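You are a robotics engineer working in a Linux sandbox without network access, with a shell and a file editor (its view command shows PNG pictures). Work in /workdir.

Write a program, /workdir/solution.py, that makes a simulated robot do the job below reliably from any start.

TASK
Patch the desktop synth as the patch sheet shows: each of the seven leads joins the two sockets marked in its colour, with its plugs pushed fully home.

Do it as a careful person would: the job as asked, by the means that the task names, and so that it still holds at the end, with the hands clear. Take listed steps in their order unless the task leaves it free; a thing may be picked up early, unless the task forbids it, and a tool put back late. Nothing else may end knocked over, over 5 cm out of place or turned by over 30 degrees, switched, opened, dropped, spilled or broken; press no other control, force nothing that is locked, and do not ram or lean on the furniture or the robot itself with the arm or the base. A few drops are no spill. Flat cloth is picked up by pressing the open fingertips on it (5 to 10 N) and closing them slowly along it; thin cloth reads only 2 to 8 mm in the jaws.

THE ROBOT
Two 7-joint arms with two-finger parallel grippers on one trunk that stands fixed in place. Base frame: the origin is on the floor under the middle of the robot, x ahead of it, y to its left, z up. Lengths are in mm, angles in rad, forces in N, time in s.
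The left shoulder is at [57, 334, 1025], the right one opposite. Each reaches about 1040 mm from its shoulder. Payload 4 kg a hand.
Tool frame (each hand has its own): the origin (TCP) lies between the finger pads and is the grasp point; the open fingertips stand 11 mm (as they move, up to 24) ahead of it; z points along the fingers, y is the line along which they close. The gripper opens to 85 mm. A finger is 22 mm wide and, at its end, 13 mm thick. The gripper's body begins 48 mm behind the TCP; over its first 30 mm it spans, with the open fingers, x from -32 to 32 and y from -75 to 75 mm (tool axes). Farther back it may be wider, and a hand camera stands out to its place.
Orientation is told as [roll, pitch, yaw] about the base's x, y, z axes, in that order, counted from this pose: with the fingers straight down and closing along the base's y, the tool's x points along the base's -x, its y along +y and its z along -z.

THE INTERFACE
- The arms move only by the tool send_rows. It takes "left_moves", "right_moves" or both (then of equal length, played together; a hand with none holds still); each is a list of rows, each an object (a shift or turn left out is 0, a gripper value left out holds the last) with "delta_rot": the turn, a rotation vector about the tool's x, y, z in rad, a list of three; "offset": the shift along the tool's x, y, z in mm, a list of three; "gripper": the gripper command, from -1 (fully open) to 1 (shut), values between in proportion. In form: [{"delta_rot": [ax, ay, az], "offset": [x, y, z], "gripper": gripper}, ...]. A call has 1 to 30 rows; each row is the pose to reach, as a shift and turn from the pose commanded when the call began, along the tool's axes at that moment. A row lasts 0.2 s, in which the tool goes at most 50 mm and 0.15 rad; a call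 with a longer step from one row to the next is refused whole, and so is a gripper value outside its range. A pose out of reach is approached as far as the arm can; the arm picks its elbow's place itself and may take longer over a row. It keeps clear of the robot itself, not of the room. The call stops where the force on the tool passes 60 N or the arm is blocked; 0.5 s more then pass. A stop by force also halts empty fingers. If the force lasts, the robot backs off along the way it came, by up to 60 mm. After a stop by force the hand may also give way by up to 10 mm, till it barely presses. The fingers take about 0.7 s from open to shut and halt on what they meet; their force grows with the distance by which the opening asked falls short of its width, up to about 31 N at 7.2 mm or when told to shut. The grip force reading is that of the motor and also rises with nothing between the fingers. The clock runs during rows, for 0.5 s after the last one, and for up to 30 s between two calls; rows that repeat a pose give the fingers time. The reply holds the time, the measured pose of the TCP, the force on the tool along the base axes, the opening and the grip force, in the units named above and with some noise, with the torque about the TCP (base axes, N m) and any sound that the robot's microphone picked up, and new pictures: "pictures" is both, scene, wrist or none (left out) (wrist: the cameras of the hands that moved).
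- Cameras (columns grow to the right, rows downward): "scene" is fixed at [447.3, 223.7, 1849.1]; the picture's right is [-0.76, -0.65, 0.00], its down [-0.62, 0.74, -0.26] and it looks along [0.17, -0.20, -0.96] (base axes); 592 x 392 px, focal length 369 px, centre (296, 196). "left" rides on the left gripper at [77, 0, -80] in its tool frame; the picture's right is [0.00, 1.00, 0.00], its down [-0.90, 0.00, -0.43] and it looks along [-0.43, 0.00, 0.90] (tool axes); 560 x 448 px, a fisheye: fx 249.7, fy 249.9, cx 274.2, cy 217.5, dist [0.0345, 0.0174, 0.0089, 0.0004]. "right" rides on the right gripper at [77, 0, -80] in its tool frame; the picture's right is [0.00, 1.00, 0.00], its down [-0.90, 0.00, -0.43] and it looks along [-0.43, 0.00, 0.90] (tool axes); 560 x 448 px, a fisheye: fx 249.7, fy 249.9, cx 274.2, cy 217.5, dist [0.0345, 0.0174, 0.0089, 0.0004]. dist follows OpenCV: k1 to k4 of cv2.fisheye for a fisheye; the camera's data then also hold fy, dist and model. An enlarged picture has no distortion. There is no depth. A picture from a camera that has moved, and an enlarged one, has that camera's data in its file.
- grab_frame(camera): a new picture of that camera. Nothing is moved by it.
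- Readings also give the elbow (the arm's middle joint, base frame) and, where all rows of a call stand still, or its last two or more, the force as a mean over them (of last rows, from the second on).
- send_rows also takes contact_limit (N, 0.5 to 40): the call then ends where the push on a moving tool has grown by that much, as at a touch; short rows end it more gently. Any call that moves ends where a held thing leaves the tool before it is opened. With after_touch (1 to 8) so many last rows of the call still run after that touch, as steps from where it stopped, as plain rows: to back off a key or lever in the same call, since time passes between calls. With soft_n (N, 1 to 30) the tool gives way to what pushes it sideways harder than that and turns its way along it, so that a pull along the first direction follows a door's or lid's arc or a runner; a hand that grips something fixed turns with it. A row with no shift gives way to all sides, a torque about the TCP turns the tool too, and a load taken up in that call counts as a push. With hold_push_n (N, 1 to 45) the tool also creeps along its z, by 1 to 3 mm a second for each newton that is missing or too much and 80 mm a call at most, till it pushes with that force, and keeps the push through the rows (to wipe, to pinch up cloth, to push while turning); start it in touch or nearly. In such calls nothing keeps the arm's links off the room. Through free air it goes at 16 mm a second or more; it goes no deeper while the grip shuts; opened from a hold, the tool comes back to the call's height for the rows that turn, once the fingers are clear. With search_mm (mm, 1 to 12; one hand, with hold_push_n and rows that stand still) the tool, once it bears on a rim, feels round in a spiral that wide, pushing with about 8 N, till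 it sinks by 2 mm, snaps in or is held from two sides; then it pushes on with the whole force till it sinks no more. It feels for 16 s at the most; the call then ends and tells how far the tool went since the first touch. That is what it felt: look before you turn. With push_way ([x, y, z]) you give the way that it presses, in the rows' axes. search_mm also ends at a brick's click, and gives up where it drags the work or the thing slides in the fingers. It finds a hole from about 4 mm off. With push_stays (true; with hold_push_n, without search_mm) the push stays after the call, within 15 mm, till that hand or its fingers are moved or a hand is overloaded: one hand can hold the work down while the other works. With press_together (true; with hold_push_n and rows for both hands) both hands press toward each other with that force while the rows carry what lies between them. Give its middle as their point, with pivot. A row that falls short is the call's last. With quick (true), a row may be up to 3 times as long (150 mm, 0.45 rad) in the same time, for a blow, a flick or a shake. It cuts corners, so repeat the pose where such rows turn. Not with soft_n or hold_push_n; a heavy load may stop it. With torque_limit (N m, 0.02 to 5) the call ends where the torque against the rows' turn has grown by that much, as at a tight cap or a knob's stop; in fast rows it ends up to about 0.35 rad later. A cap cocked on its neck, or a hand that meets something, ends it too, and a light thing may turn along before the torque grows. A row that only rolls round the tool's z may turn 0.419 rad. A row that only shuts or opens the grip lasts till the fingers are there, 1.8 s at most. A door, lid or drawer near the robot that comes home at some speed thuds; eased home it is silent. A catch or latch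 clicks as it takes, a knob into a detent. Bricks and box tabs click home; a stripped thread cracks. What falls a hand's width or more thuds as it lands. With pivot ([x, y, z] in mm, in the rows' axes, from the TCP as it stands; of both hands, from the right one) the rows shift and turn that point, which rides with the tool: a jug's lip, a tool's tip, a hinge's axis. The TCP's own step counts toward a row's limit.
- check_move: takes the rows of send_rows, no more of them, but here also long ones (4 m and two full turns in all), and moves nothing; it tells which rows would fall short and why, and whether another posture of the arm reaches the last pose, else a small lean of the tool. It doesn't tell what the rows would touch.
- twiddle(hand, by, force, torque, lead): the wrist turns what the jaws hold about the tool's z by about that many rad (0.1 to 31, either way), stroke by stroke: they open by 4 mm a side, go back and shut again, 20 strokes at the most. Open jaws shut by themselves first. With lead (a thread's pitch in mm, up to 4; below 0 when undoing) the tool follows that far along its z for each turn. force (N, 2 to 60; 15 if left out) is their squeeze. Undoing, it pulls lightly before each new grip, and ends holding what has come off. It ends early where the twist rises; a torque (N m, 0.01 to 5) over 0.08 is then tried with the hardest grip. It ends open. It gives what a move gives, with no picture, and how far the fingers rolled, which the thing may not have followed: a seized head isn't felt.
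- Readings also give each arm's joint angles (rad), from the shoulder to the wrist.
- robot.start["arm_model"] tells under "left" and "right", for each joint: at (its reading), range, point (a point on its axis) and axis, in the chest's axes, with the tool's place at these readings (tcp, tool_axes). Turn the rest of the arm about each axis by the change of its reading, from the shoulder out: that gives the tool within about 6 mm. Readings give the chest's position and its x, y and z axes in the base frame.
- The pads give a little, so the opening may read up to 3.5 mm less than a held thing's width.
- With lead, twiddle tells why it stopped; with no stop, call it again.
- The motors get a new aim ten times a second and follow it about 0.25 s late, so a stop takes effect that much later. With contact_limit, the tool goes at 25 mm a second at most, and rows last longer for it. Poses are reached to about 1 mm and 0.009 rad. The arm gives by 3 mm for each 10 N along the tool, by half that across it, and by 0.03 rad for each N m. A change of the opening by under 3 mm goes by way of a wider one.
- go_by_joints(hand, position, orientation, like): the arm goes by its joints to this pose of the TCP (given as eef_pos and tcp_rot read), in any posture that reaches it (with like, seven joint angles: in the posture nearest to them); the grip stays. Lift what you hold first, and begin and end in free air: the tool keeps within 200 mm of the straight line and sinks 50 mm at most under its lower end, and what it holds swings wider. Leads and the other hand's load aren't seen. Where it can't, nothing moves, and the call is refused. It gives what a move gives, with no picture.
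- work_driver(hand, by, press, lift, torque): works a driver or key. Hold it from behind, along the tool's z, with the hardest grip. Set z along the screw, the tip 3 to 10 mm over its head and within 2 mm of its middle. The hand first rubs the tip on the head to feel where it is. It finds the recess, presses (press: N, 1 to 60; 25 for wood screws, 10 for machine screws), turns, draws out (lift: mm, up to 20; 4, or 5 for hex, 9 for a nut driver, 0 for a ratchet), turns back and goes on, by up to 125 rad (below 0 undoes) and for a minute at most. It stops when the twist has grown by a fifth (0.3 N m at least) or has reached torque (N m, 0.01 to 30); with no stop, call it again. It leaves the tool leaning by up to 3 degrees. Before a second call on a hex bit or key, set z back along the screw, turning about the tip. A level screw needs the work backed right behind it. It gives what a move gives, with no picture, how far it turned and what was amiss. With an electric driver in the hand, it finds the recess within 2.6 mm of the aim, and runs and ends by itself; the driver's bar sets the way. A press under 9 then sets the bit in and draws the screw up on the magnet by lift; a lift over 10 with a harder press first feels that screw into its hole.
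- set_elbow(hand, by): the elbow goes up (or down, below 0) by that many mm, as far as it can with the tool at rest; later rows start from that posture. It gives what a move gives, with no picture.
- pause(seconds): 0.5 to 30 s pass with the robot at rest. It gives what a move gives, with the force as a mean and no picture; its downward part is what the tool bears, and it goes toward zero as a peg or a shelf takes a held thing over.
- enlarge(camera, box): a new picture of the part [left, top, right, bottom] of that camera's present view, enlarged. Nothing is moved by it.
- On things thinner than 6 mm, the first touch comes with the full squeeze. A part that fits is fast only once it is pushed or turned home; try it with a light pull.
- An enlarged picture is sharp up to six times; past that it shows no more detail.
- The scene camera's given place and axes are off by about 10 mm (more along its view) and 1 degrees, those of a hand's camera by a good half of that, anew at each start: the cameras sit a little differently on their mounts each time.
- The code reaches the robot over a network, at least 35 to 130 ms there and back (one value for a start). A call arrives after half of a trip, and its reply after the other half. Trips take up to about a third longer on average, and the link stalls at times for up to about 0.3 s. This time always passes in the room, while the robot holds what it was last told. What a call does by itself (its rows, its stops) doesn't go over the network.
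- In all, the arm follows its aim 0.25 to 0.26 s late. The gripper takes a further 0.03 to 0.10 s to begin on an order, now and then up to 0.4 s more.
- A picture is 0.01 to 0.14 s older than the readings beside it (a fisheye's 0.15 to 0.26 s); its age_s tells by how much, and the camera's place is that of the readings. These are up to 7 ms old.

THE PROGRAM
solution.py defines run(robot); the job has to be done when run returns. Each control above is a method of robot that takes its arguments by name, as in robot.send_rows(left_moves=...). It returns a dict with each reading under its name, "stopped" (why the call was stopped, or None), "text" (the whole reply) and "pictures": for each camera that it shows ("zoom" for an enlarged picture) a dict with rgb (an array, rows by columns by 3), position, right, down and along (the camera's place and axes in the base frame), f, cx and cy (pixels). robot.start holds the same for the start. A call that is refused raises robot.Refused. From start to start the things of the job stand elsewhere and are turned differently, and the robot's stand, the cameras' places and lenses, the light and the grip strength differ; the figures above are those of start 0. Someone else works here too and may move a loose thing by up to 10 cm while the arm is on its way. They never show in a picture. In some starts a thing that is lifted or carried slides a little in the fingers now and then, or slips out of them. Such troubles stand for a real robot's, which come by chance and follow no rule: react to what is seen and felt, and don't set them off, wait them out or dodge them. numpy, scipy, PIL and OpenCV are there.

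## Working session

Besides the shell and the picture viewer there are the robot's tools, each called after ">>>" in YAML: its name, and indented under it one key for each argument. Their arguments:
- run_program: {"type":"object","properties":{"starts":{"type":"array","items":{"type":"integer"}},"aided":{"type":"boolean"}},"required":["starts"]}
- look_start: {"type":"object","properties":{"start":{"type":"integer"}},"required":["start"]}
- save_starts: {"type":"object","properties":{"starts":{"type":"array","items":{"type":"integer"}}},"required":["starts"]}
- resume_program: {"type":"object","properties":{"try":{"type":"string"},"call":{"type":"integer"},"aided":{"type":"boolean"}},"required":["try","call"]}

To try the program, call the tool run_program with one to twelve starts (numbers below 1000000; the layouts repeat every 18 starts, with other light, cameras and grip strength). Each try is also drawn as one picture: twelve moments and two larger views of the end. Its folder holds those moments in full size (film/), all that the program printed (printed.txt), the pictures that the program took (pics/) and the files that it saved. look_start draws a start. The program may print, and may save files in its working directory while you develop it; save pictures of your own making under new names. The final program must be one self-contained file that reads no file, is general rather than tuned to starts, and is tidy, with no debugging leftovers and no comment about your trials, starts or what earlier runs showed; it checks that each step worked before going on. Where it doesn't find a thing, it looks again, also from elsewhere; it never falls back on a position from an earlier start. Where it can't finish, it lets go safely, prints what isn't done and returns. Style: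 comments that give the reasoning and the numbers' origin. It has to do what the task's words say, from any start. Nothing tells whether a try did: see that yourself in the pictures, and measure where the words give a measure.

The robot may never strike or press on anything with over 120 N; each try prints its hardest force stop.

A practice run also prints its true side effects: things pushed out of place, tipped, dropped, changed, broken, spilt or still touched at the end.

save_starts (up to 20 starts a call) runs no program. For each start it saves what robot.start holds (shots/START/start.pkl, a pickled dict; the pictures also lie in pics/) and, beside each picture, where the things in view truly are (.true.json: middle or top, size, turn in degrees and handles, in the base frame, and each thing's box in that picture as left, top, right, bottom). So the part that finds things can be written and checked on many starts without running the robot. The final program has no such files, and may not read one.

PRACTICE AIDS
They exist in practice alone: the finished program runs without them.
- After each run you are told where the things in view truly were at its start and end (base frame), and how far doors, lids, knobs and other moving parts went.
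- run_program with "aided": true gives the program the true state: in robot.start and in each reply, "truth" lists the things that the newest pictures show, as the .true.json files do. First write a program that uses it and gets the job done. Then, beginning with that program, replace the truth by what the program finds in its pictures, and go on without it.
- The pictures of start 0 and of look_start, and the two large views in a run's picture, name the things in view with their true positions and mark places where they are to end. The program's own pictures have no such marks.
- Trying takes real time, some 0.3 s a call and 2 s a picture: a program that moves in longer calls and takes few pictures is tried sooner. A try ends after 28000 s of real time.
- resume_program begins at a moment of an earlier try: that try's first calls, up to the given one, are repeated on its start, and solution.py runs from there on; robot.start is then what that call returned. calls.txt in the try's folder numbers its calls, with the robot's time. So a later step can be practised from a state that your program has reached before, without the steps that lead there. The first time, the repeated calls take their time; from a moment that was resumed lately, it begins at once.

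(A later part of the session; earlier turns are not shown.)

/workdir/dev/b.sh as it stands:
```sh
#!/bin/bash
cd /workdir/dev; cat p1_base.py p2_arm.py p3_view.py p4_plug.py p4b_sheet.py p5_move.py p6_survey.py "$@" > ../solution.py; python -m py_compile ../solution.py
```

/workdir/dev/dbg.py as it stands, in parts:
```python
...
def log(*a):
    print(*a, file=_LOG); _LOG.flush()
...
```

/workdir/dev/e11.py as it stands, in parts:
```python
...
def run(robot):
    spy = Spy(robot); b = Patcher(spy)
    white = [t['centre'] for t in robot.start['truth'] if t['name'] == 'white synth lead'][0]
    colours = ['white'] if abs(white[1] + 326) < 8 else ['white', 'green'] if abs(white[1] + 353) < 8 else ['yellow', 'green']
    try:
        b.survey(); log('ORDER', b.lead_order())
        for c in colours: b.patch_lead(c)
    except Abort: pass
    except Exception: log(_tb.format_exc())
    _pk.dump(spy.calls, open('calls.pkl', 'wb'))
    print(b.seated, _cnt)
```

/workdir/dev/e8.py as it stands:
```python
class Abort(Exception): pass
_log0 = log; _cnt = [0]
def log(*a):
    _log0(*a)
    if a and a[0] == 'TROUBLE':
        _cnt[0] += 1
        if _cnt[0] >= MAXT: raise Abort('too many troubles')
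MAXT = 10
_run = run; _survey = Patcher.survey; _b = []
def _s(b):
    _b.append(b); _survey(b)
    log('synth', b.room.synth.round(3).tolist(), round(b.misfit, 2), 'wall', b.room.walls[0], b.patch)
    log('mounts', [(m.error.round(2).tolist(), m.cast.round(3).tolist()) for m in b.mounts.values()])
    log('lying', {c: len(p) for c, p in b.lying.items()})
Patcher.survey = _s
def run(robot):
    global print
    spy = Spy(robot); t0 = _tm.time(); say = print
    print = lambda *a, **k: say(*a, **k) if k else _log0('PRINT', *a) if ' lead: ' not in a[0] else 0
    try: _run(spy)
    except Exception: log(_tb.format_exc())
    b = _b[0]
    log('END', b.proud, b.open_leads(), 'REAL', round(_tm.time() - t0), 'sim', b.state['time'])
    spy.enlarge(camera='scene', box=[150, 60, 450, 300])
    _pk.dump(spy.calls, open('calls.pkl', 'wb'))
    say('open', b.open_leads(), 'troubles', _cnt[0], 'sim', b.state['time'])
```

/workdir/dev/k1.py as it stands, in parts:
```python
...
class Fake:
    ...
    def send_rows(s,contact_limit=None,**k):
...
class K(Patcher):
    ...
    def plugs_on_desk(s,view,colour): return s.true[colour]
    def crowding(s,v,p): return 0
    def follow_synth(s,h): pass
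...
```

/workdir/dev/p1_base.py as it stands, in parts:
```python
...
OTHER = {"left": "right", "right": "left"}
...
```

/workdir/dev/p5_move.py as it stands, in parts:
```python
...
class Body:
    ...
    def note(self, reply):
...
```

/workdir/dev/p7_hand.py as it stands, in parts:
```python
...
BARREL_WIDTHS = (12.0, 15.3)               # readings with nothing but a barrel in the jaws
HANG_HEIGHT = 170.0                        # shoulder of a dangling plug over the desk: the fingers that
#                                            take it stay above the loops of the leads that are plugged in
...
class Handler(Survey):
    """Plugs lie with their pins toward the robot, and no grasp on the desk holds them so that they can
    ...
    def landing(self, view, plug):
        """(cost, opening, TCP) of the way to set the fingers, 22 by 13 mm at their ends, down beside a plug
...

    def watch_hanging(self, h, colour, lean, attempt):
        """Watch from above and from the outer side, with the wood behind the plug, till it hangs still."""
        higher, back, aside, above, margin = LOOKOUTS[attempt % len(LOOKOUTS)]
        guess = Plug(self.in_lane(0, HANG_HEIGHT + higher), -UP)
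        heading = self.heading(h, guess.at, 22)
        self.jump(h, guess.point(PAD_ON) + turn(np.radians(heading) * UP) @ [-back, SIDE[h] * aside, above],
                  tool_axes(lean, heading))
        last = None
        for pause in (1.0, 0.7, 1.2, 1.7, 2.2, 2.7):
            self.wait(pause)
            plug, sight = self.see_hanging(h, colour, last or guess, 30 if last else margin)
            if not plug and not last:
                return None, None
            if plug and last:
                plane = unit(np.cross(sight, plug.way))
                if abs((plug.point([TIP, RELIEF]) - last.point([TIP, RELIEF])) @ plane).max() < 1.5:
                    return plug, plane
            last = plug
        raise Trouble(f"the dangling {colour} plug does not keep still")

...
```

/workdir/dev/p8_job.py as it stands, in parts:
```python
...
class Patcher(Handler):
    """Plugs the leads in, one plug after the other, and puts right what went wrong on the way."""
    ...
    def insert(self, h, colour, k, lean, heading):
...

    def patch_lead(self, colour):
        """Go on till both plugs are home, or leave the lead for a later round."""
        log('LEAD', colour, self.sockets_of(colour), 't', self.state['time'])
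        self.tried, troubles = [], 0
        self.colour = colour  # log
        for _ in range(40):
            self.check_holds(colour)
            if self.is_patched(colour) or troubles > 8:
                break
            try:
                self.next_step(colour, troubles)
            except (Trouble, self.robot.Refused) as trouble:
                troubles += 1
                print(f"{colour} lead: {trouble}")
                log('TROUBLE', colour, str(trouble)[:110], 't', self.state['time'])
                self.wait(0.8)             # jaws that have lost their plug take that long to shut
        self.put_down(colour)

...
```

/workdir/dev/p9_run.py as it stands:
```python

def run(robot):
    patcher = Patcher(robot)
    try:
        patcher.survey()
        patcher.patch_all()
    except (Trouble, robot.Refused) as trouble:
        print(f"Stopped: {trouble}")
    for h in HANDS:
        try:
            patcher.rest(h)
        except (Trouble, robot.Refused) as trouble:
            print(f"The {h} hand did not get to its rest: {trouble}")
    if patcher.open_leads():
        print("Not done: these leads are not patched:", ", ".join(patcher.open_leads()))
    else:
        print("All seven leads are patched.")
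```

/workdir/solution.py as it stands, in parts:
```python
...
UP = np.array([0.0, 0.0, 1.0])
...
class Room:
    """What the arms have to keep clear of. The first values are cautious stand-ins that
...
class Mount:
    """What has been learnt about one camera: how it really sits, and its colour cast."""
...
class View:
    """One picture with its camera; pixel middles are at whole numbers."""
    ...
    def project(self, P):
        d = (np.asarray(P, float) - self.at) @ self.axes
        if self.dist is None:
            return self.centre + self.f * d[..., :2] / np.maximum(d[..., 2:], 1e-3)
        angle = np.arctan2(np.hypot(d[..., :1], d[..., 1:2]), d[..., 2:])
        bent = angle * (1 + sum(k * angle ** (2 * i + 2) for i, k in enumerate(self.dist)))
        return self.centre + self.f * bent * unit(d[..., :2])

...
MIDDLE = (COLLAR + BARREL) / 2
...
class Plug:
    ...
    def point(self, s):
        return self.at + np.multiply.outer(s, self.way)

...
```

```bash
cd /workdir; sed -i 's/    def crowding(s,v,p): return 0/    def landing(s,v,p): return 0,36,np.r_[p.point(MIDDLE)[:2],765]/' dev/k1.py; dev/b.sh p7_hand.py p8_job.py dbg.py e11.py; cat > dev/t29.py <<'E'
import sys,json,cv2,os; sys.path.insert(0,'/workdir'); os.chdir('/tmp')
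import solution as S
from solution import *
from PIL import Image
def load(f):
    d=json.load(open(f[:-4]+'.json')); d['rgb']=np.array(Image.open(f).convert('RGB')); return d
b=Handler.__new__(Handler); b.room=Room(); b.room.synth=np.array([700,2000,795,0.]); b.room.walls[0]=-900
out=[]
for f,c in [('018_start183/pics/059','white'),('018_start183/pics/076','white'),('018_start193/pics/215','green'),('018_start193/pics/056','yellow'),('018_start193/pics/056','green'),('018_start183/pics/056','orange')]:
    v=View(load('/workdir/runs/'+f+'_zoom.png'),Mount()); im=v.rgb.copy()
    for plug in b.plugs_on_desk(v,c):
        cost,op,p=b.landing(v,plug); print(f,c,round(cost,2),op,(p-plug.point(MIDDLE)).round(1))
        side=np.cross(UP,plug.way); p=np.r_[p[:2],745]
        for sg in (1,-1):
            pts=np.array([p+a*plug.way+sg*t*side for a,t in ((-11,op/2),(11,op/2),(11,op/2+13),(-11,op/2+13))])
            cv2.polylines(im,[v.project(pts).astype(np.int32)],True,(255,0,0),1)
    out.append(cv2.resize(im,(500,500)))
cv2.imwrite('/workdir/v/a.png',np.vstack([np.hstack(out[:3]),np.hstack(out[3:])])[...,::-1])
E
python dev/t29.py
```

```text
018_start183/pics/059 white 0.16 32 [-9.5  3.7 18. ]
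018_start183/pics/059 white 0.17 32 [-7.7 -6.7 18. ]
018_start183/pics/076 white 0.16 32 [-9.6  3.5 18. ]
018_start183/pics/076 white 0.16 32 [-7.8 -6.5 18. ]
018_start193/pics/215 green 0.25 29 [-0.3  3.5 18. ]
018_start193/pics/215 green 0.15 29 [ 0.2 -3.5 18. ]
018_start193/pics/056 yellow 0.07 36 [ 0.  0. 18.]
018_start193/pics/056 yellow 0.01 36 [ 0.  0. 18.]
018_start193/pics/056 green 0.01 36 [ 0.  0. 18.]
018_start193/pics/056 green 7.44 29 [-9.9 -3.7 18. ]
018_start183/pics/056 orange 0.02 36 [ 0.  0. 18.]
018_start183/pics/056 orange 0.16 36 [ 0.  0. 18.]
```

View /workdir/v/a.png

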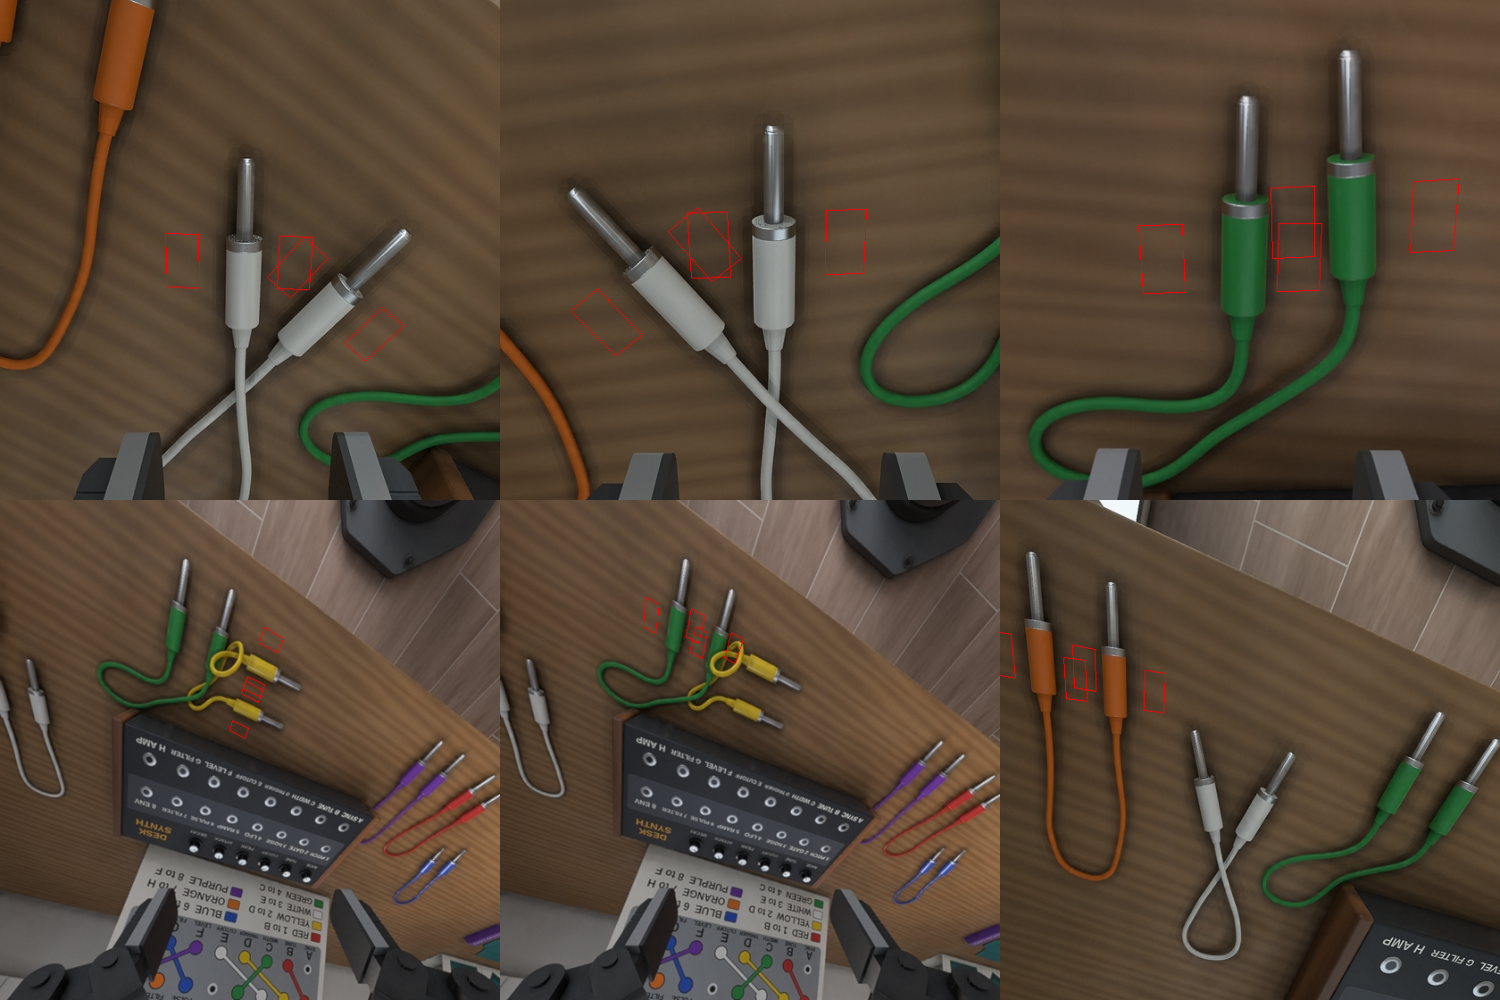

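```bash
cd /workdir; cat > dev/e12.py <<'E'
# fault injection (dev only); goes before e8.py
WHITE = {0: (831, -365), 1: (673, -447), 3: (716, -326), 4: (723, -412), 7: (712, -268), 9: (822, -461), 12: (776, -339), 15: (692, -253), 17: (672, -430), 8: (689, -353), 13: (817, -449)}
FAULTS = {0: {1: 'lane', 4: 'second'}, 1: {0: 'over_wait', 3: 'lift'}, 3: {}, 4: {2: 'over_work', 5: 'lane'},
          7: {3: 'second', 5: 'taker'}, 9: {4: 'over_wait'}, 12: {0: 'second', 6: 'over_work'}, 15: {2: 'lane', 6: 'over_wait'}, 17: {1: 'taker', 5: 'second'}}
_F = {'n': -1, 'done': set(), 'takes': 0, 'leads': []}
def layout_of(b):
    c = [t['centre'] for t in b.robot.start['truth'] if t['name'] == 'white synth lead'][0]
    return min(WHITE, key=lambda k: np.hypot(c[0] - WHITE[k][0], c[1] - WHITE[k][1]))
def inject(b, point, h):
    if FAULTS.get(layout_of(b), {}).get(_F['n']) == point and _F['n'] not in _F['done']:
        _F['done'].add(_F['n']); log('INJECT', point, h)
        b.note(b.robot.send_rows(**{h + '_moves': [{'gripper': 0.2}] * 4 + [{'gripper': 1}] * 4}))
def wrap(name, before=None, after=None):
    f = getattr(Patcher, name)
    def g(self, *a):
        if before: before(self, *a)
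        r = f(self, *a)
        if after: after(self, *a)
        return r
    setattr(Patcher, name, g)
def _lead(b, colour):
    if colour not in _F['leads']: _F['leads'].append(colour)
    _F['n'] = _F['leads'].index(colour); _F['takes'] = 0
def _took(b, h, *a):
    _F['takes'] += 1
    if _F['takes'] == 2: inject(b, 'taker', OTHER[h])
def _ins(b, h, *a):
    if len(b.held) == 2:
        inject(b, 'over_wait', OTHER[h]); inject(b, 'over_work', h)
    else: inject(b, 'second', h)
wrap('patch_lead', _lead)
wrap('pick', after=lambda b, c: inject(b, 'lift', list(b.held)[0]))
wrap('watch_hanging', lambda b, h, *a: inject(b, 'lane', OTHER[h]))
wrap('take', after=_took)
wrap('insert', _ins)
_bg = Patcher.best_grasp
def _best(b, view, plugs):
    if layout_of(b) == 3 and b.colour == 'white' and not b.tried and len(plugs) == 2:
        plugs = [max(plugs, key=lambda p: p.at[1])]
    return _bg(b, view, plugs)
Patcher.best_grasp = _best
E
sed -i 's/^MAXT = 10/MAXT = 14/' dev/e8.py; dev/b.sh p7_hand.py p8_job.py p9_run.py dbg.py e12.py e8.py
```

```text
(no output)
```

>>> run_program:
  starts: [183,180,181,184,187,189,192,195,197]
  aided: true

```text
start 183: the program ran to its end; ended at 1312 s after 690 calls; force stops 0; side effects: none; picture: runs/019_start183/film.png
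truly, at the start (base frame, mm): red synth lead middle [725.0, 284.0, 743.0]; red synth plug middle [632.0, 248.0, 747.0], turned -101.0 degrees; red synth plug middle [625.0, 291.0, 747.0], turned 112.0 degrees; yellow synth lead middle [581.0, -10.0, 743.0]; yellow synth plug middle [548.0, 84.0, 747.0], turned 172.0 degrees; yellow synth plug middle [592.0, 89.0, 747.0], turned 66.0 degrees; white synth lead middle [716.0, -326.0, 747.0]; white synth plug middle [628.0, -363.0, 747.0], turned -67.0 degrees; white synth plug middle [623.0, -322.0, 749.0], turned -74.0 degrees; green synth lead middle [654.0, -250.0, 744.0]; green synth plug middle [571.0, -237.0, 747.0], turned -102.0 degrees; green synth plug middle [572.0, -193.0, 747.0], turned 95.0 degrees; blue synth lead middle [755.0, 350.0, 743.0]; blue synth plug middle [658.0, 373.0, 747.0], turned -136.0 degrees; blue synth plug middle [677.0, 412.0, 747.0], turned 82.0 degrees; orange synth lead middle [674.0, -441.0, 743.0]
truly, at the end (base frame, mm): red synth lead middle [737.0, 41.0, 867.0]; red synth plug middle [681.0, 44.0, 803.0], turned 47.0 degrees; red synth plug middle [725.0, 86.0, 803.0], turned -92.0 degrees; yellow synth lead middle [729.0, 1.0, 851.0]; yellow synth plug middle [727.0, 47.0, 803.0], turned -132.0 degrees; yellow synth plug middle [685.0, -36.0, 803.0], turned 128.0 degrees; white synth lead middle [729.0, -42.0, 880.0]; white synth plug middle [729.0, 6.0, 803.0], turned 55.0 degrees; white synth plug middle [687.0, -76.0, 803.0], turned -13.0 degrees; green synth lead middle [727.0, -6.0, 838.0]; green synth plug middle [731.0, -34.0, 803.0], turned 74.0 degrees; green synth plug middle [683.0, 4.0, 803.0], turned -104.0 degrees; blue synth lead middle [742.0,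 -156.0, 879.0]; blue synth plug middle [690.0, -155.0, 803.0], turned 52.0 degrees; blue synth plug middle [735.0, -114.0, 803.0], turned -103.0 degrees; orange synth lead middle [677.0, -153.0, 848.0]
open [] troubles 3 sim 1311.4

start 180: the program ran to its end; ended at 1865 s after 967 calls; force stops 0; side effects: none; picture: runs/019_start180/film.png
truly, at the start (base frame, mm): red synth lead middle [798.0, 206.0, 747.0]; red synth plug middle [699.0, 175.0, 748.0], turned -64.0 degrees; red synth plug middle [703.0, 236.0, 747.0], turned -93.0 degrees; yellow synth lead middle [587.0, -139.0, 743.0]; yellow synth plug middle [551.0, -46.0, 747.0], turned 174.0 degrees; yellow synth plug middle [594.0, -39.0, 747.0], turned 68.0 degrees; white synth lead middle [831.0, -365.0, 743.0]; white synth plug middle [733.0, -385.0, 747.0], turned -96.0 degrees; white synth plug middle [734.0, -341.0, 747.0], turned 93.0 degrees; green synth lead middle [692.0, -317.0, 743.0]; green synth plug middle [596.0, -353.0, 747.0], turned -95.0 degrees; green synth plug middle [595.0, -309.0, 747.0], turned 125.0 degrees; blue synth lead middle [733.0, 456.0, 743.0]; blue synth plug middle [657.0, 391.0, 747.0], turned -83.0 degrees; blue synth plug middle [636.0, 430.0, 747.0], turned 135.0 degrees; orange synth lead middle [664.0, -422.0, 743.0]
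truly, at the end (base frame, mm): red synth lead middle [721.0, 32.0, 865.0]; red synth plug middle [671.0, 30.0, 803.0], turned 63.0 degrees; red synth plug middle [713.0, 75.0, 803.0], turned -103.0 degrees; yellow synth lead middle [725.0, -43.0, 867.0]; yellow synth plug middle [717.0, 34.0, 807.0], turned -128.0 degrees; yellow synth plug middle [680.0, -50.0, 806.0], turned 120.0 degrees; white synth lead middle [697.0, -34.0, 838.0]; white synth plug middle [684.0, -89.0, 803.0], turned -37.0 degrees; white synth plug middle [721.0, -5.0, 803.0], turned 48.0 degrees; green synth lead middle [683.0, -42.0, 874.0]; green synth plug middle [675.0, -10.0, 803.0], turned -93.0 degrees; green synth plug middle [725.0, -45.0, 803.0], turned -25.0 degrees; blue synth lead middle [743.0, -166.0, 880.0]; blue synth plug middle [692.0, -169.0, 803.0], turned 49.0 degrees; blue synth plug middle [733.0, -125.0, 803.0], turned -94.0 degrees; orange synth lead middle [678.0, -165.0, 862.0]
open [] troubles 12 sim 1864.6

start 181: the program ran to its end; ended at 2265 s after 1243 calls; force stops 0; side effects: synth yellow lead b is still touched; picture: runs/019_start181/film.png
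truly, at the start (base frame, mm): red synth lead middle [734.0, 156.0, 743.0]; red synth plug middle [635.0, 144.0, 747.0], turned -115.0 degrees; red synth plug middle [639.0, 187.0, 747.0], turned 98.0 degrees; yellow synth lead middle [612.0, -104.0, 743.0]; yellow synth plug middle [566.0, -15.0, 747.0], turned -180.0 degrees; yellow synth plug middle [608.0, -4.0, 747.0], turned 74.0 degrees; white synth lead middle [673.0, -447.0, 743.0]; white synth plug middle [583.0, -491.0, 747.0], turned -99.0 degrees; white synth plug middle [573.0, -449.0, 747.0], turned 141.0 degrees; green synth lead middle [685.0, -361.0, 743.0]; green synth plug middle [586.0, -379.0, 747.0], turned -114.0 degrees; green synth plug middle [588.0, -335.0, 747.0], turned 126.0 degrees; blue synth lead middle [679.0, 289.0, 743.0]; blue synth plug middle [593.0, 239.0, 747.0], turned -93.0 degrees; blue synth plug middle [580.0, 281.0, 747.0], turned 125.0 degrees; orange synth lead middle [728.0, -629.0, 743.0]
truly, at the end (base frame, mm): red synth lead middle [698.0, -12.0, 895.0]; red synth plug middle [733.0, -10.0, 803.0], turned -147.0 degrees; red synth plug middle [685.0, -49.0, 803.0], turned 130.0 degrees; yellow synth lead middle [558.0, -33.0, 1078.0]; yellow synth plug middle [562.0, -43.0, 943.0], turned -98.0 degrees; yellow synth plug middle [584.0, -83.0, 1111.0], turned -115.0 degrees; white synth lead middle [740.0, -117.0, 838.0]; white synth plug middle [730.0, -90.0, 803.0], turned -129.0 degrees; white synth plug middle [680.0, -168.0, 803.0], turned 133.0 degrees; green synth lead middle [740.0, -103.0, 846.0]; green synth plug middle [728.0, -131.0, 803.0], turned 95.0 degrees; green synth plug middle [684.0, -89.0, 803.0], turned -56.0 degrees; blue synth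 lead middle [729.0, -252.0, 879.0]; blue synth plug middle [677.0, -248.0, 803.0], turned 57.0 degrees; blue synth plug middle [725.0, -210.0, 803.0], turned -109.0 degrees; orange synth lead middle [657.0, -255.0, 872.0]
open ['yellow'] troubles 14 sim 2265.0

start 184: the program ran to its end; ended at 1590 s after 855 calls; force stops 1, the hardest at 60 N; side effects: none; picture: runs/019_start184/film.png
truly, at the start (base frame, mm): red synth lead middle [812.0, 195.0, 743.0]; red synth plug middle [712.0, 195.0, 747.0], turned -122.0 degrees; red synth plug middle [722.0, 238.0, 747.0], turned 91.0 degrees; yellow synth lead middle [590.0, -66.0, 743.0]; yellow synth plug middle [548.0, 25.0, 747.0], turned 177.0 degrees; yellow synth plug middle [591.0, 34.0, 747.0], turned 71.0 degrees; white synth lead middle [723.0, -412.0, 743.0]; white synth plug middle [625.0, -435.0, 747.0], turned -112.0 degrees; white synth plug middle [625.0, -391.0, 747.0], turned 128.0 degrees; green synth lead middle [690.0, -326.0, 743.0]; green synth plug middle [593.0, -350.0, 747.0], turned -111.0 degrees; green synth plug middle [592.0, -306.0, 747.0], turned 129.0 degrees; blue synth lead middle [801.0, 375.0, 743.0]; blue synth plug middle [719.0, 319.0, 747.0], turned -89.0 degrees; blue synth plug middle [702.0, 360.0, 747.0], turned 129.0 degrees; orange synth lead middle [693.0, -525.0, 743.0]
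truly, at the end (base frame, mm): red synth lead middle [722.0, 10.0, 865.0]; red synth plug middle [718.0, 43.0, 803.0], turned -78.0 degrees; yellow synth lead middle [732.0, -49.0, 855.0]; yellow synth plug middle [717.0, 3.0, 803.0], turned -139.0 degrees; yellow synth plug middle [670.0, -76.0, 803.0], turned 127.0 degrees; white synth lead middle [726.0, -89.0, 856.0]; white synth plug middle [669.0, -116.0, 803.0], turned 93.0 degrees; white synth plug middle [717.0, -37.0, 803.0], turned -52.0 degrees; green synth lead middle [727.0, -42.0, 866.0]; green synth plug middle [716.0, -77.0, 803.0], turned 70.0 degrees; green synth plug middle [671.0, -36.0, 803.0], turned -51.0 degrees; blue synth lead middle [700.0, -158.0, 894.0]; blue synth plug middle [714.0, -157.0, 803.0], turned -131.0 degrees; blue synth plug middle [667.0, -196.0, 803.0], turned 126.0 degrees; orange synth lead middle [687.0, -530.0, 743.0]; orange synth plug middle [591.0, -531.0, 747.0], turned 90.0 degrees
open ['orange'] troubles 14 sim 1590.4

start 187: the program ran to its end; ended at 2095 s after 1101 calls; force stops 0; side effects: none; picture: runs/019_start187/film.png
truly, at the start (base frame, mm): red synth lead middle [777.0, 416.0, 743.0]; red synth plug middle [702.0, 351.0, 747.0], turned 163.0 degrees; red synth plug middle [680.0, 389.0, 747.0], turned -92.0 degrees; yellow synth lead middle [554.0, -51.0, 743.0]; yellow synth plug middle [544.0, 49.0, 747.0], turned 158.0 degrees; yellow synth plug middle [587.0, 44.0, 747.0], turned 52.0 degrees; white synth lead middle [712.0, -268.0, 743.0]; white synth plug middle [613.0, -284.0, 747.0], turned -115.0 degrees; white synth plug middle [616.0, -240.0, 747.0], turned 125.0 degrees; green synth lead middle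 [712.0, -186.0, 743.0]; green synth plug middle [613.0, -203.0, 747.0], turned -115.0 degrees; green synth plug middle [616.0, -159.0, 747.0], turned 125.0 degrees; blue synth lead middle [703.0, 456.0, 743.0]; blue synth plug middle [604.0, 471.0, 747.0], turned -144.0 degrees; blue synth plug middle [620.0, 512.0, 747.0], turned 90.0 degrees; orange synth lead middle [789.0, -347.0, 743.0]
truly, at the end (base frame, mm): red synth lead middle [733.0, 145.0, 851.0]; red synth plug middle [680.0, 156.0, 803.0], turned 56.0 degrees; red synth plug middle [728.0, 193.0, 803.0], turned -91.0 degrees; yellow synth lead middle [730.0, 102.0, 832.0]; yellow synth plug middle [726.0, 153.0, 803.0], turned -145.0 degrees; yellow synth plug middle [674.0, 77.0, 803.0], turned 130.0 degrees; white synth lead middle [729.0, 57.0, 858.0]; white synth plug middle [672.0, 37.0, 803.0], turned 90.0 degrees; white synth plug middle [723.0, 113.0, 803.0], turned -52.0 degrees; green synth lead middle [729.0, 117.0, 879.0]; green synth plug middle [720.0, 73.0, 803.0], turned 102.0 degrees; green synth plug middle [677.0, 116.0, 804.0], turned -47.0 degrees; blue synth lead middle [713.0, -57.0, 843.0]; blue synth plug middle [666.0, -43.0, 803.0], turned 51.0 degrees; blue synth plug middle [715.0, -6.0, 803.0], turned -97.0 degrees; orange synth lead middle [712.0, -75.0, 890.0]
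open [] troubles 3 sim 2094.8

start 189: the program ran to its end; ended at 2347 s after 1324 calls; force stops 0; side effects: none; picture: runs/019_start189/film.png
truly, at the start (base frame, mm): red synth lead middle [752.0, 202.0, 743.0]; red synth plug middle [653.0, 191.0, 747.0], turned -116.0 degrees; red synth plug middle [658.0, 235.0, 747.0], turned 97.0 degrees; yellow synth lead middle [582.0, -224.0, 743.0]; yellow synth plug middle [550.0, -129.0, 747.0], turned 171.0 degrees; yellow synth plug middle [594.0, -124.0, 747.0], turned 65.0 degrees; white synth lead middle [822.0, -461.0, 743.0]; white synth plug middle [723.0, -445.0, 747.0], turned -134.0 degrees; white synth plug middle [740.0, -404.0, 747.0], turned 106.0 degrees; green synth lead middle [681.0, -328.0, 743.0]; green synth plug middle [600.0, -387.0, 747.0], turned -90.0 degrees; green synth plug middle [583.0, -347.0, 747.0], turned 154.0 degrees; blue synth lead middle [788.0, 318.0, 743.0]; blue synth plug middle [688.0, 319.0, 747.0], turned -124.0 degrees; blue synth plug middle [698.0, 361.0, 747.0], turned 95.0 degrees; orange synth lead middle [824.0, -540.0, 743.0]
truly, at the end (base frame, mm): red synth lead middle [741.0, -6.0, 872.0]; red synth plug middle [686.0, 1.0, 803.0], turned 52.0 degrees; red synth plug middle [735.0, 38.0, 803.0], turned -98.0 degrees; yellow synth lead middle [744.0, -47.0, 854.0]; yellow synth plug middle [732.0, -2.0, 803.0], turned -141.0 degrees; yellow synth plug middle [681.0, -79.0, 803.0], turned 128.0 degrees; white synth lead middle [736.0, -98.0, 856.0]; white synth plug middle [678.0, -119.0, 803.0], turned 99.0 degrees; white synth plug middle [729.0, -42.0, 803.0], turned -55.0 degrees; green synth lead middle [736.0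, -40.0, 869.0]; green synth plug middle [726.0, -82.0, 803.0], turned 102.0 degrees; green synth plug middle [684.0, -39.0, 803.0], turned -53.0 degrees; blue synth lead middle [715.0, -214.0, 839.0]; blue synth plug middle [672.0, -198.0, 803.0], turned 64.0 degrees; blue synth plug middle [721.0, -162.0, 803.0], turned -106.0 degrees; orange synth lead middle [687.0, -213.0, 899.0]
open ['purple'] troubles 14 sim 2346.7

start 192: the program ran to its end; ended at 1546 s after 815 calls; force stops 0; side effects: none; picture: runs/019_start192/film.png
truly, at the start (base frame, mm): red synth lead middle [788.0, 336.0, 743.0]; red synth plug middle [692.0, 309.0, 747.0], turned -107.0 degrees; red synth plug middle [689.0, 353.0, 747.0], turned 107.0 degrees; yellow synth lead middle [562.0, -44.0, 743.0]; yellow synth plug middle [555.0, 55.0, 747.0], turned 156.0 degrees; yellow synth plug middle [599.0, 49.0, 747.0], turned 50.0 degrees; white synth lead middle [776.0, -339.0, 743.0]; white synth plug middle [676.0, -346.0, 747.0], turned -121.0 degrees; white synth plug middle [683.0, -302.0, 747.0], turned 119.0 degrees; green synth lead middle [666.0, -230.0, 743.0]; green synth plug middle [573.0, -267.0, 747.0], turned -103.0 degrees; green synth plug middle [566.0, -224.0, 747.0], turned 138.0 degrees; blue synth lead middle [701.0, 410.0, 743.0]; blue synth plug middle [601.0, 417.0, 747.0], turned -127.0 degrees; blue synth plug middle [614.0, 459.0, 747.0], turned 91.0 degrees; orange synth lead middle [678.0, -474.0, 743.0]
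truly, at the end (base frame, mm): red synth lead middle [740.0, 95.0, 867.0]; red synth plug middle [683.0, 103.0, 803.0], turned 50.0 degrees; red synth plug middle [732.0, 139.0, 803.0], turned -86.0 degrees; yellow synth lead middle [720.0, 29.0, 829.0]; yellow synth plug middle [677.0, 23.0, 803.0], turned -110.0 degrees; yellow synth plug middle [729.0, 99.0, 803.0], turned -86.0 degrees; white synth lead middle [723.0, 6.0, 863.0]; white synth plug middle [674.0, -17.0, 803.0], turned 92.0 degrees; white synth plug middle [726.0, 59.0, 804.0], turned -53.0 degrees; green synth lead middle [740.0, 67.0, 856.0]; green synth plug middle [723.0, 20.0, 803.0], turned 102.0 degrees; green synth plug middle [680.0, 63.0, 803.0], turned -47.0 degrees; blue synth lead middle [714.0, -102.0, 826.0]; blue synth plug middle [667.0, -96.0, 803.0], turned 54.0 degrees; blue synth plug middle [716.0, -60.0, 803.0], turned -87.0 degrees; orange synth lead middle [687.0, -100.0, 895.0]
open [] troubles 5 sim 1546.0

start 195: the program ran to its end; ended at 1326 s after 703 calls; force stops 0; side effects: none; picture: runs/019_start195/film.png
truly, at the start (base frame, mm): red synth lead middle [809.0, 391.0, 743.0]; red synth plug middle [722.0, 342.0, 747.0], turned -91.0 degrees; red synth plug middle [710.0, 383.0, 747.0], turned 114.0 degrees; yellow synth lead middle [572.0, 42.0, 743.0]; yellow synth plug middle [555.0, 140.0, 747.0], turned 162.0 degrees; yellow synth plug middle [599.0, 138.0, 747.0], turned 56.0 degrees; white synth lead middle [692.0, -253.0, 743.0]; white synth plug middle [598.0, -289.0, 747.0], turned -104.0 degrees; white synth plug middle [592.0, -245.0, 747.0], turned 136.0 degrees; green synth lead middle [683.0, -174.0, 743.0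]; green synth plug middle [587.0, -202.0, 747.0], turned -108.0 degrees; green synth plug middle [584.0, -159.0, 747.0], turned 132.0 degrees; blue synth lead middle [670.0, 412.0, 743.0]; blue synth plug middle [573.0, 386.0, 747.0], turned -112.0 degrees; blue synth plug middle [572.0, 430.0, 747.0], turned 109.0 degrees; orange synth lead middle [728.0, -358.0, 743.0]
truly, at the end (base frame, mm): red synth lead middle [695.0, 181.0, 889.0]; red synth plug middle [719.0, 199.0, 803.0], turned 55.0 degrees; red synth plug middle [673.0, 159.0, 803.0], turned 134.0 degrees; yellow synth lead middle [729.0, 102.0, 832.0]; yellow synth plug middle [719.0, 159.0, 803.0], turned -142.0 degrees; yellow synth plug middle [673.0, 79.0, 803.0], turned 122.0 degrees; white synth lead middle [730.0, 63.0, 859.0]; white synth plug middle [674.0, 39.0, 803.0], turned 97.0 degrees; white synth plug middle [719.0, 119.0, 803.0], turned -55.0 degrees; green synth lead middle [681.0, 71.0, 888.0]; green synth plug middle [719.0, 79.0, 803.0], turned -16.0 degrees; green synth plug middle [673.0, 119.0, 803.0], turned 21.0 degrees; blue synth lead middle [727.0, -50.0, 858.0]; blue synth plug middle [674.0, -41.0, 803.0], turned 53.0 degrees; blue synth plug middle [720.0, -1.0, 803.0], turned -92.0 degrees; orange synth lead middle [664.0, -41.0, 838.0]
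open [] troubles 1 sim 1325.8

start 197: the program ran to its end; ended at 1441 s after 731 calls; force stops 0; side effects: none; picture: runs/019_start197/film.png
truly, at the start (base frame, mm): red synth lead middle [667.0, 216.0, 743.0]; red synth plug middle [568.0, 209.0, 747.0], turned -118.0 degrees; red synth plug middle [574.0, 252.0, 747.0], turned 95.0 degrees; yellow synth lead middle [552.0, -145.0, 743.0]; yellow synth plug middle [548.0, -45.0, 747.0], turned 154.0 degrees; yellow synth plug middle [591.0, -53.0, 747.0], turned 48.0 degrees; white synth lead middle [672.0, -430.0, 743.0]; white synth plug middle [573.0, -443.0, 747.0], turned -117.0 degrees; white synth plug middle [577.0, -399.0, 747.0], turned 123.0 degrees; green synth lead middle [715.0, -349.0, 743.0]; green synth plug middle [616.0, -360.0, 747.0], turned -118.0 degrees; green synth plug middle [621.0, -317.0, 747.0], turned 122.0 degrees; blue synth lead middle [806.0, 392.0, 743.0]; blue synth plug middle [729.0, 328.0, 747.0], turned -84.0 degrees; blue synth plug middle [709.0, 367.0, 747.0], turned 134.0 degrees; orange synth lead middle [709.0, -560.0, 743.0]
truly, at the end (base frame, mm): red synth lead middle [725.0, 34.0, 845.0]; red synth plug middle [668.0, 7.0, 803.0], turned 123.0 degrees; red synth plug middle [714.0, 46.0, 803.0], turned 129.0 degrees; yellow synth lead middle [716.0, -47.0, 884.0]; yellow synth plug middle [714.0, 6.0, 803.0], turned -146.0 degrees; yellow synth plug middle [667.0, -73.0, 803.0], turned 129.0 degrees; white synth lead middle [720.0, -78.0, 884.0]; white synth plug middle [667.0, -113.0, 803.0], turned 93.0 degrees; white synth plug middle [713.0, -34.0, 803.0], turned -57.0 degrees; green synth lead middle [707.0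, -20.0, 832.0]; green synth plug middle [713.0, -74.0, 803.0], turned 100.0 degrees; green synth plug middle [667.0, -33.0, 803.0], turned 2.0 degrees; blue synth lead middle [705.0, -192.0, 824.0]; blue synth plug middle [666.0, -193.0, 803.0], turned 68.0 degrees; blue synth plug middle [712.0, -153.0, 803.0], turned -107.0 degrees; orange synth lead middle [681.0, -210.0, 899.0]
open [] troubles 2 sim 1441.1
```

```bash
cd /workdir; for r in 180 181 183 184 187 189 192 195 197; do echo "== $r"; grep -E "^(LEAD|INJECT|TROUBLE|INSPECT|SYNTH|PRINT|LOST|STRETCH)|heard: .*(pop|thud)" runs/019_start$r/log.txt | sed -E "s/^LEAD ([a-z]*).*/[\1]/; s/^TROUBLE [a-z]* //; s/^(#[0-9]*) .*heard:/\1 heard/; s/ t ([0-9]*)\.[0-9]$/ @\1/; s/dangling/dang./" | cut -c1-100 | tr '\n' ';'; echo; echo "snags $(grep -c ^SNAG runs/019_start$r/log.txt)"; done
```

```text
== 180
[yellow];[white];INJECT lane right;#136 heard thud, thud;LOST right;no white plug was seen dang. @322;[purple];[red];[green];INJECT second right;the green plug did not go into its socket @907;stopped in row 13 (right hand): the force on the tool changed by as much as was asked; the commanded;stopped in row 12 (right hand): the force on the tool changed by as much as was asked; the commanded;stopped in row 12 (right hand): the force on the tool changed by as much as was asked; the commanded;stopped in row 12 (right hand): the force on the tool changed by as much as was asked; the commanded;stopped in row 11 (right hand): the force on the tool changed by as much as was asked; the commanded;stopped in row 11 (right hand): the force on the tool changed by as much as was asked; the commanded;stopped in row 12 (right hand): the force on the tool changed by as much as was asked; the commanded;stopped in row 11 (right hand):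 the force on the tool changed by as much as was asked; the commanded;PRINT The green lead is put down where it is: stopped in row 14 (right hand): the force on the tool ;[orange];SYNTH MOVED;[blue];INSPECT doubts set() proud [1, 11] gone [] {'snap': 13, 'pop': 0};[green];#841 heard pop;the green plug has slid in the left jaws @1685;the green plug has slid in the left jaws @1729;INSPECT doubts set() proud [1] gone [] {'snap': 15, 'pop': 0};PRINT All seven leads are patched.;
snags 73
== 181
[yellow];INJECT over_wait right;#119 heard pop;the right hand fell short of [594. -21. 969.] @249;stopped in row 2 (left hand): the arm was blocked; the commanded pose is now the measured one @252;the yellow plug did not go into its socket @336;the dang. yellow plug does not keep still @384;the dang. yellow plug moves away from the left hand @509;[purple];[white];[red];INJECT lift left;#642 heard thud stops so far: 1;LOST left;[green];[orange];[blue];INSPECT doubts set() proud [] gone [3] {'snap': 13, 'pop': 0};[yellow];two pictures of the dang. yellow plug disagree @1939;the dang. yellow plug does not keep still @2023;two pictures of the dang. yellow plug disagree @2049;two pictures of the dang. yellow plug disagree @2072;the dang. yellow plug does not keep still @2095;the dang. yellow plug does not keep still @2117;two pictures of the dang. yellow plug disagree @2178;two pictures of the dang. yellow plug disagree @2197;two pictures of the dang. yellow plug disagree @2265;
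snags 7
== 183
[yellow];[green];[white];the left jaws closed to 6.8 mm, not on a barrel @452;the dang. white plug does not keep still @484;the dang. white plug does not keep still @524;[purple];[red];[orange];[blue];INSPECT doubts set() proud [] gone [3] {'snap': 14, 'pop': 0};PRINT All seven leads are patched.;
snags 0
== 184
[yellow];[white];[green];INJECT over_work left;the green plug did not go into its socket @461;stopped in row 9 (left hand): the force on the tool passed its limit at 60 N (the readings are from ;no green plug was seen dang. @522;PRINT The green lead is put down where it is: the left hand has no clear posture at [ 571.   73. 114;no green plug was seen dang. @653;#354 heard thud stops so far: 1, the hardest at 60 N;[blue];[purple];[red];INJECT lane left;#610 heard thud stops so far: 1, the hardest at 60 N;LOST left;no red plug was seen dang. @1188;the left fingers met something beside the red plug @1221;[orange];the right fingers met something beside the orange plug @1416;the right fingers met something beside the orange plug @1440;the right fingers met something beside the orange plug @1463;the right fingers met something beside the orange plug @1490;the right fingers met something beside the orange plug @1513;the right fingers met something beside the orange plug @1540;the right fingers met something beside the orange plug @1563;the right fingers met something beside the orange plug @1590;
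snags 0
== 187
[yellow];[purple];[white];[red];INJECT second left;#338 heard thud;the red plug did not go into its socket @678;LOST left;#356 heard pop;[green];[orange];INJECT taker left;#546 heard thud;LOST left;[blue];INSPECT doubts set() proud [3, 3] gone [3] {'snap': 13, 'pop': 0};[orange];two pictures of the dang. orange plug disagree @1832;no orange plug was seen dang. @1887;INSPECT doubts set() proud [] gone [] {'snap': 15, 'pop': 0};PRINT All seven leads are patched.;
snags 0
== 189
[yellow];[white];[green];[blue];[purple];INJECT over_wait right;LOST right;#450 heard pop;the dang. purple plug moves away from the left hand @959;the dang. purple plug moves away from the left hand @998;the dang. purple plug does not keep still @1186;the dang. purple plug moves away from the left hand @1240;the left jaws closed to 0.0 mm, not on a barrel @1268;[red];[orange];INSPECT doubts set() proud [] gone [] {'snap': 13, 'pop': 0};[purple];the purple plug is no longer where it was @2192;the purple plug is no longer where it was @2209;the purple plug is no longer where it was @2227;the purple plug is no longer where it was @2244;the purple plug is no longer where it was @2262;the purple plug is no longer where it was @2282;the purple plug is no longer where it was @2305;the purple plug is no longer where it was @2327;the purple plug is no longer where it was @2346;
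snags 4
== 192
[yellow];INJECT second left;the yellow plug did not go into its socket @215;#116 heard pop;the right jaws closed to 11.5 mm, not on a barrel @323;the left jaws closed to 0.2 mm, not on a barrel @385;#215 heard pop;two pictures of the dang. yellow plug disagree @462;[white];[green];[blue];[purple];[red];[orange];INJECT over_work left;the orange plug did not go into its socket @1408;INSPECT doubts set() proud [] gone [] {'snap': 16, 'pop': 0};PRINT All seven leads are patched.;
snags 2
== 195
[yellow];[white];[green];INJECT lane right;#205 heard thud, thud;LOST right;no green plug was seen dang. @424;[orange];[blue];[purple];[red];INJECT over_wait left;LOST left;#624 heard pop;INSPECT doubts set() proud [] gone [] {'snap': 15, 'pop': 0};PRINT All seven leads are patched.;
snags 0
== 197
[yellow];[green];INJECT taker left;#158 heard thud;LOST left;[blue];[purple];[white];[red];two pictures of the dang. red plug disagree @965;INJECT second left;the red plug did not go into its socket @1047;LOST left;#557 heard pop;[orange];INSPECT doubts set() proud [6] gone [7] {'snap': 15, 'pop': 0};PRINT All seven leads are patched.;
snags 4
```

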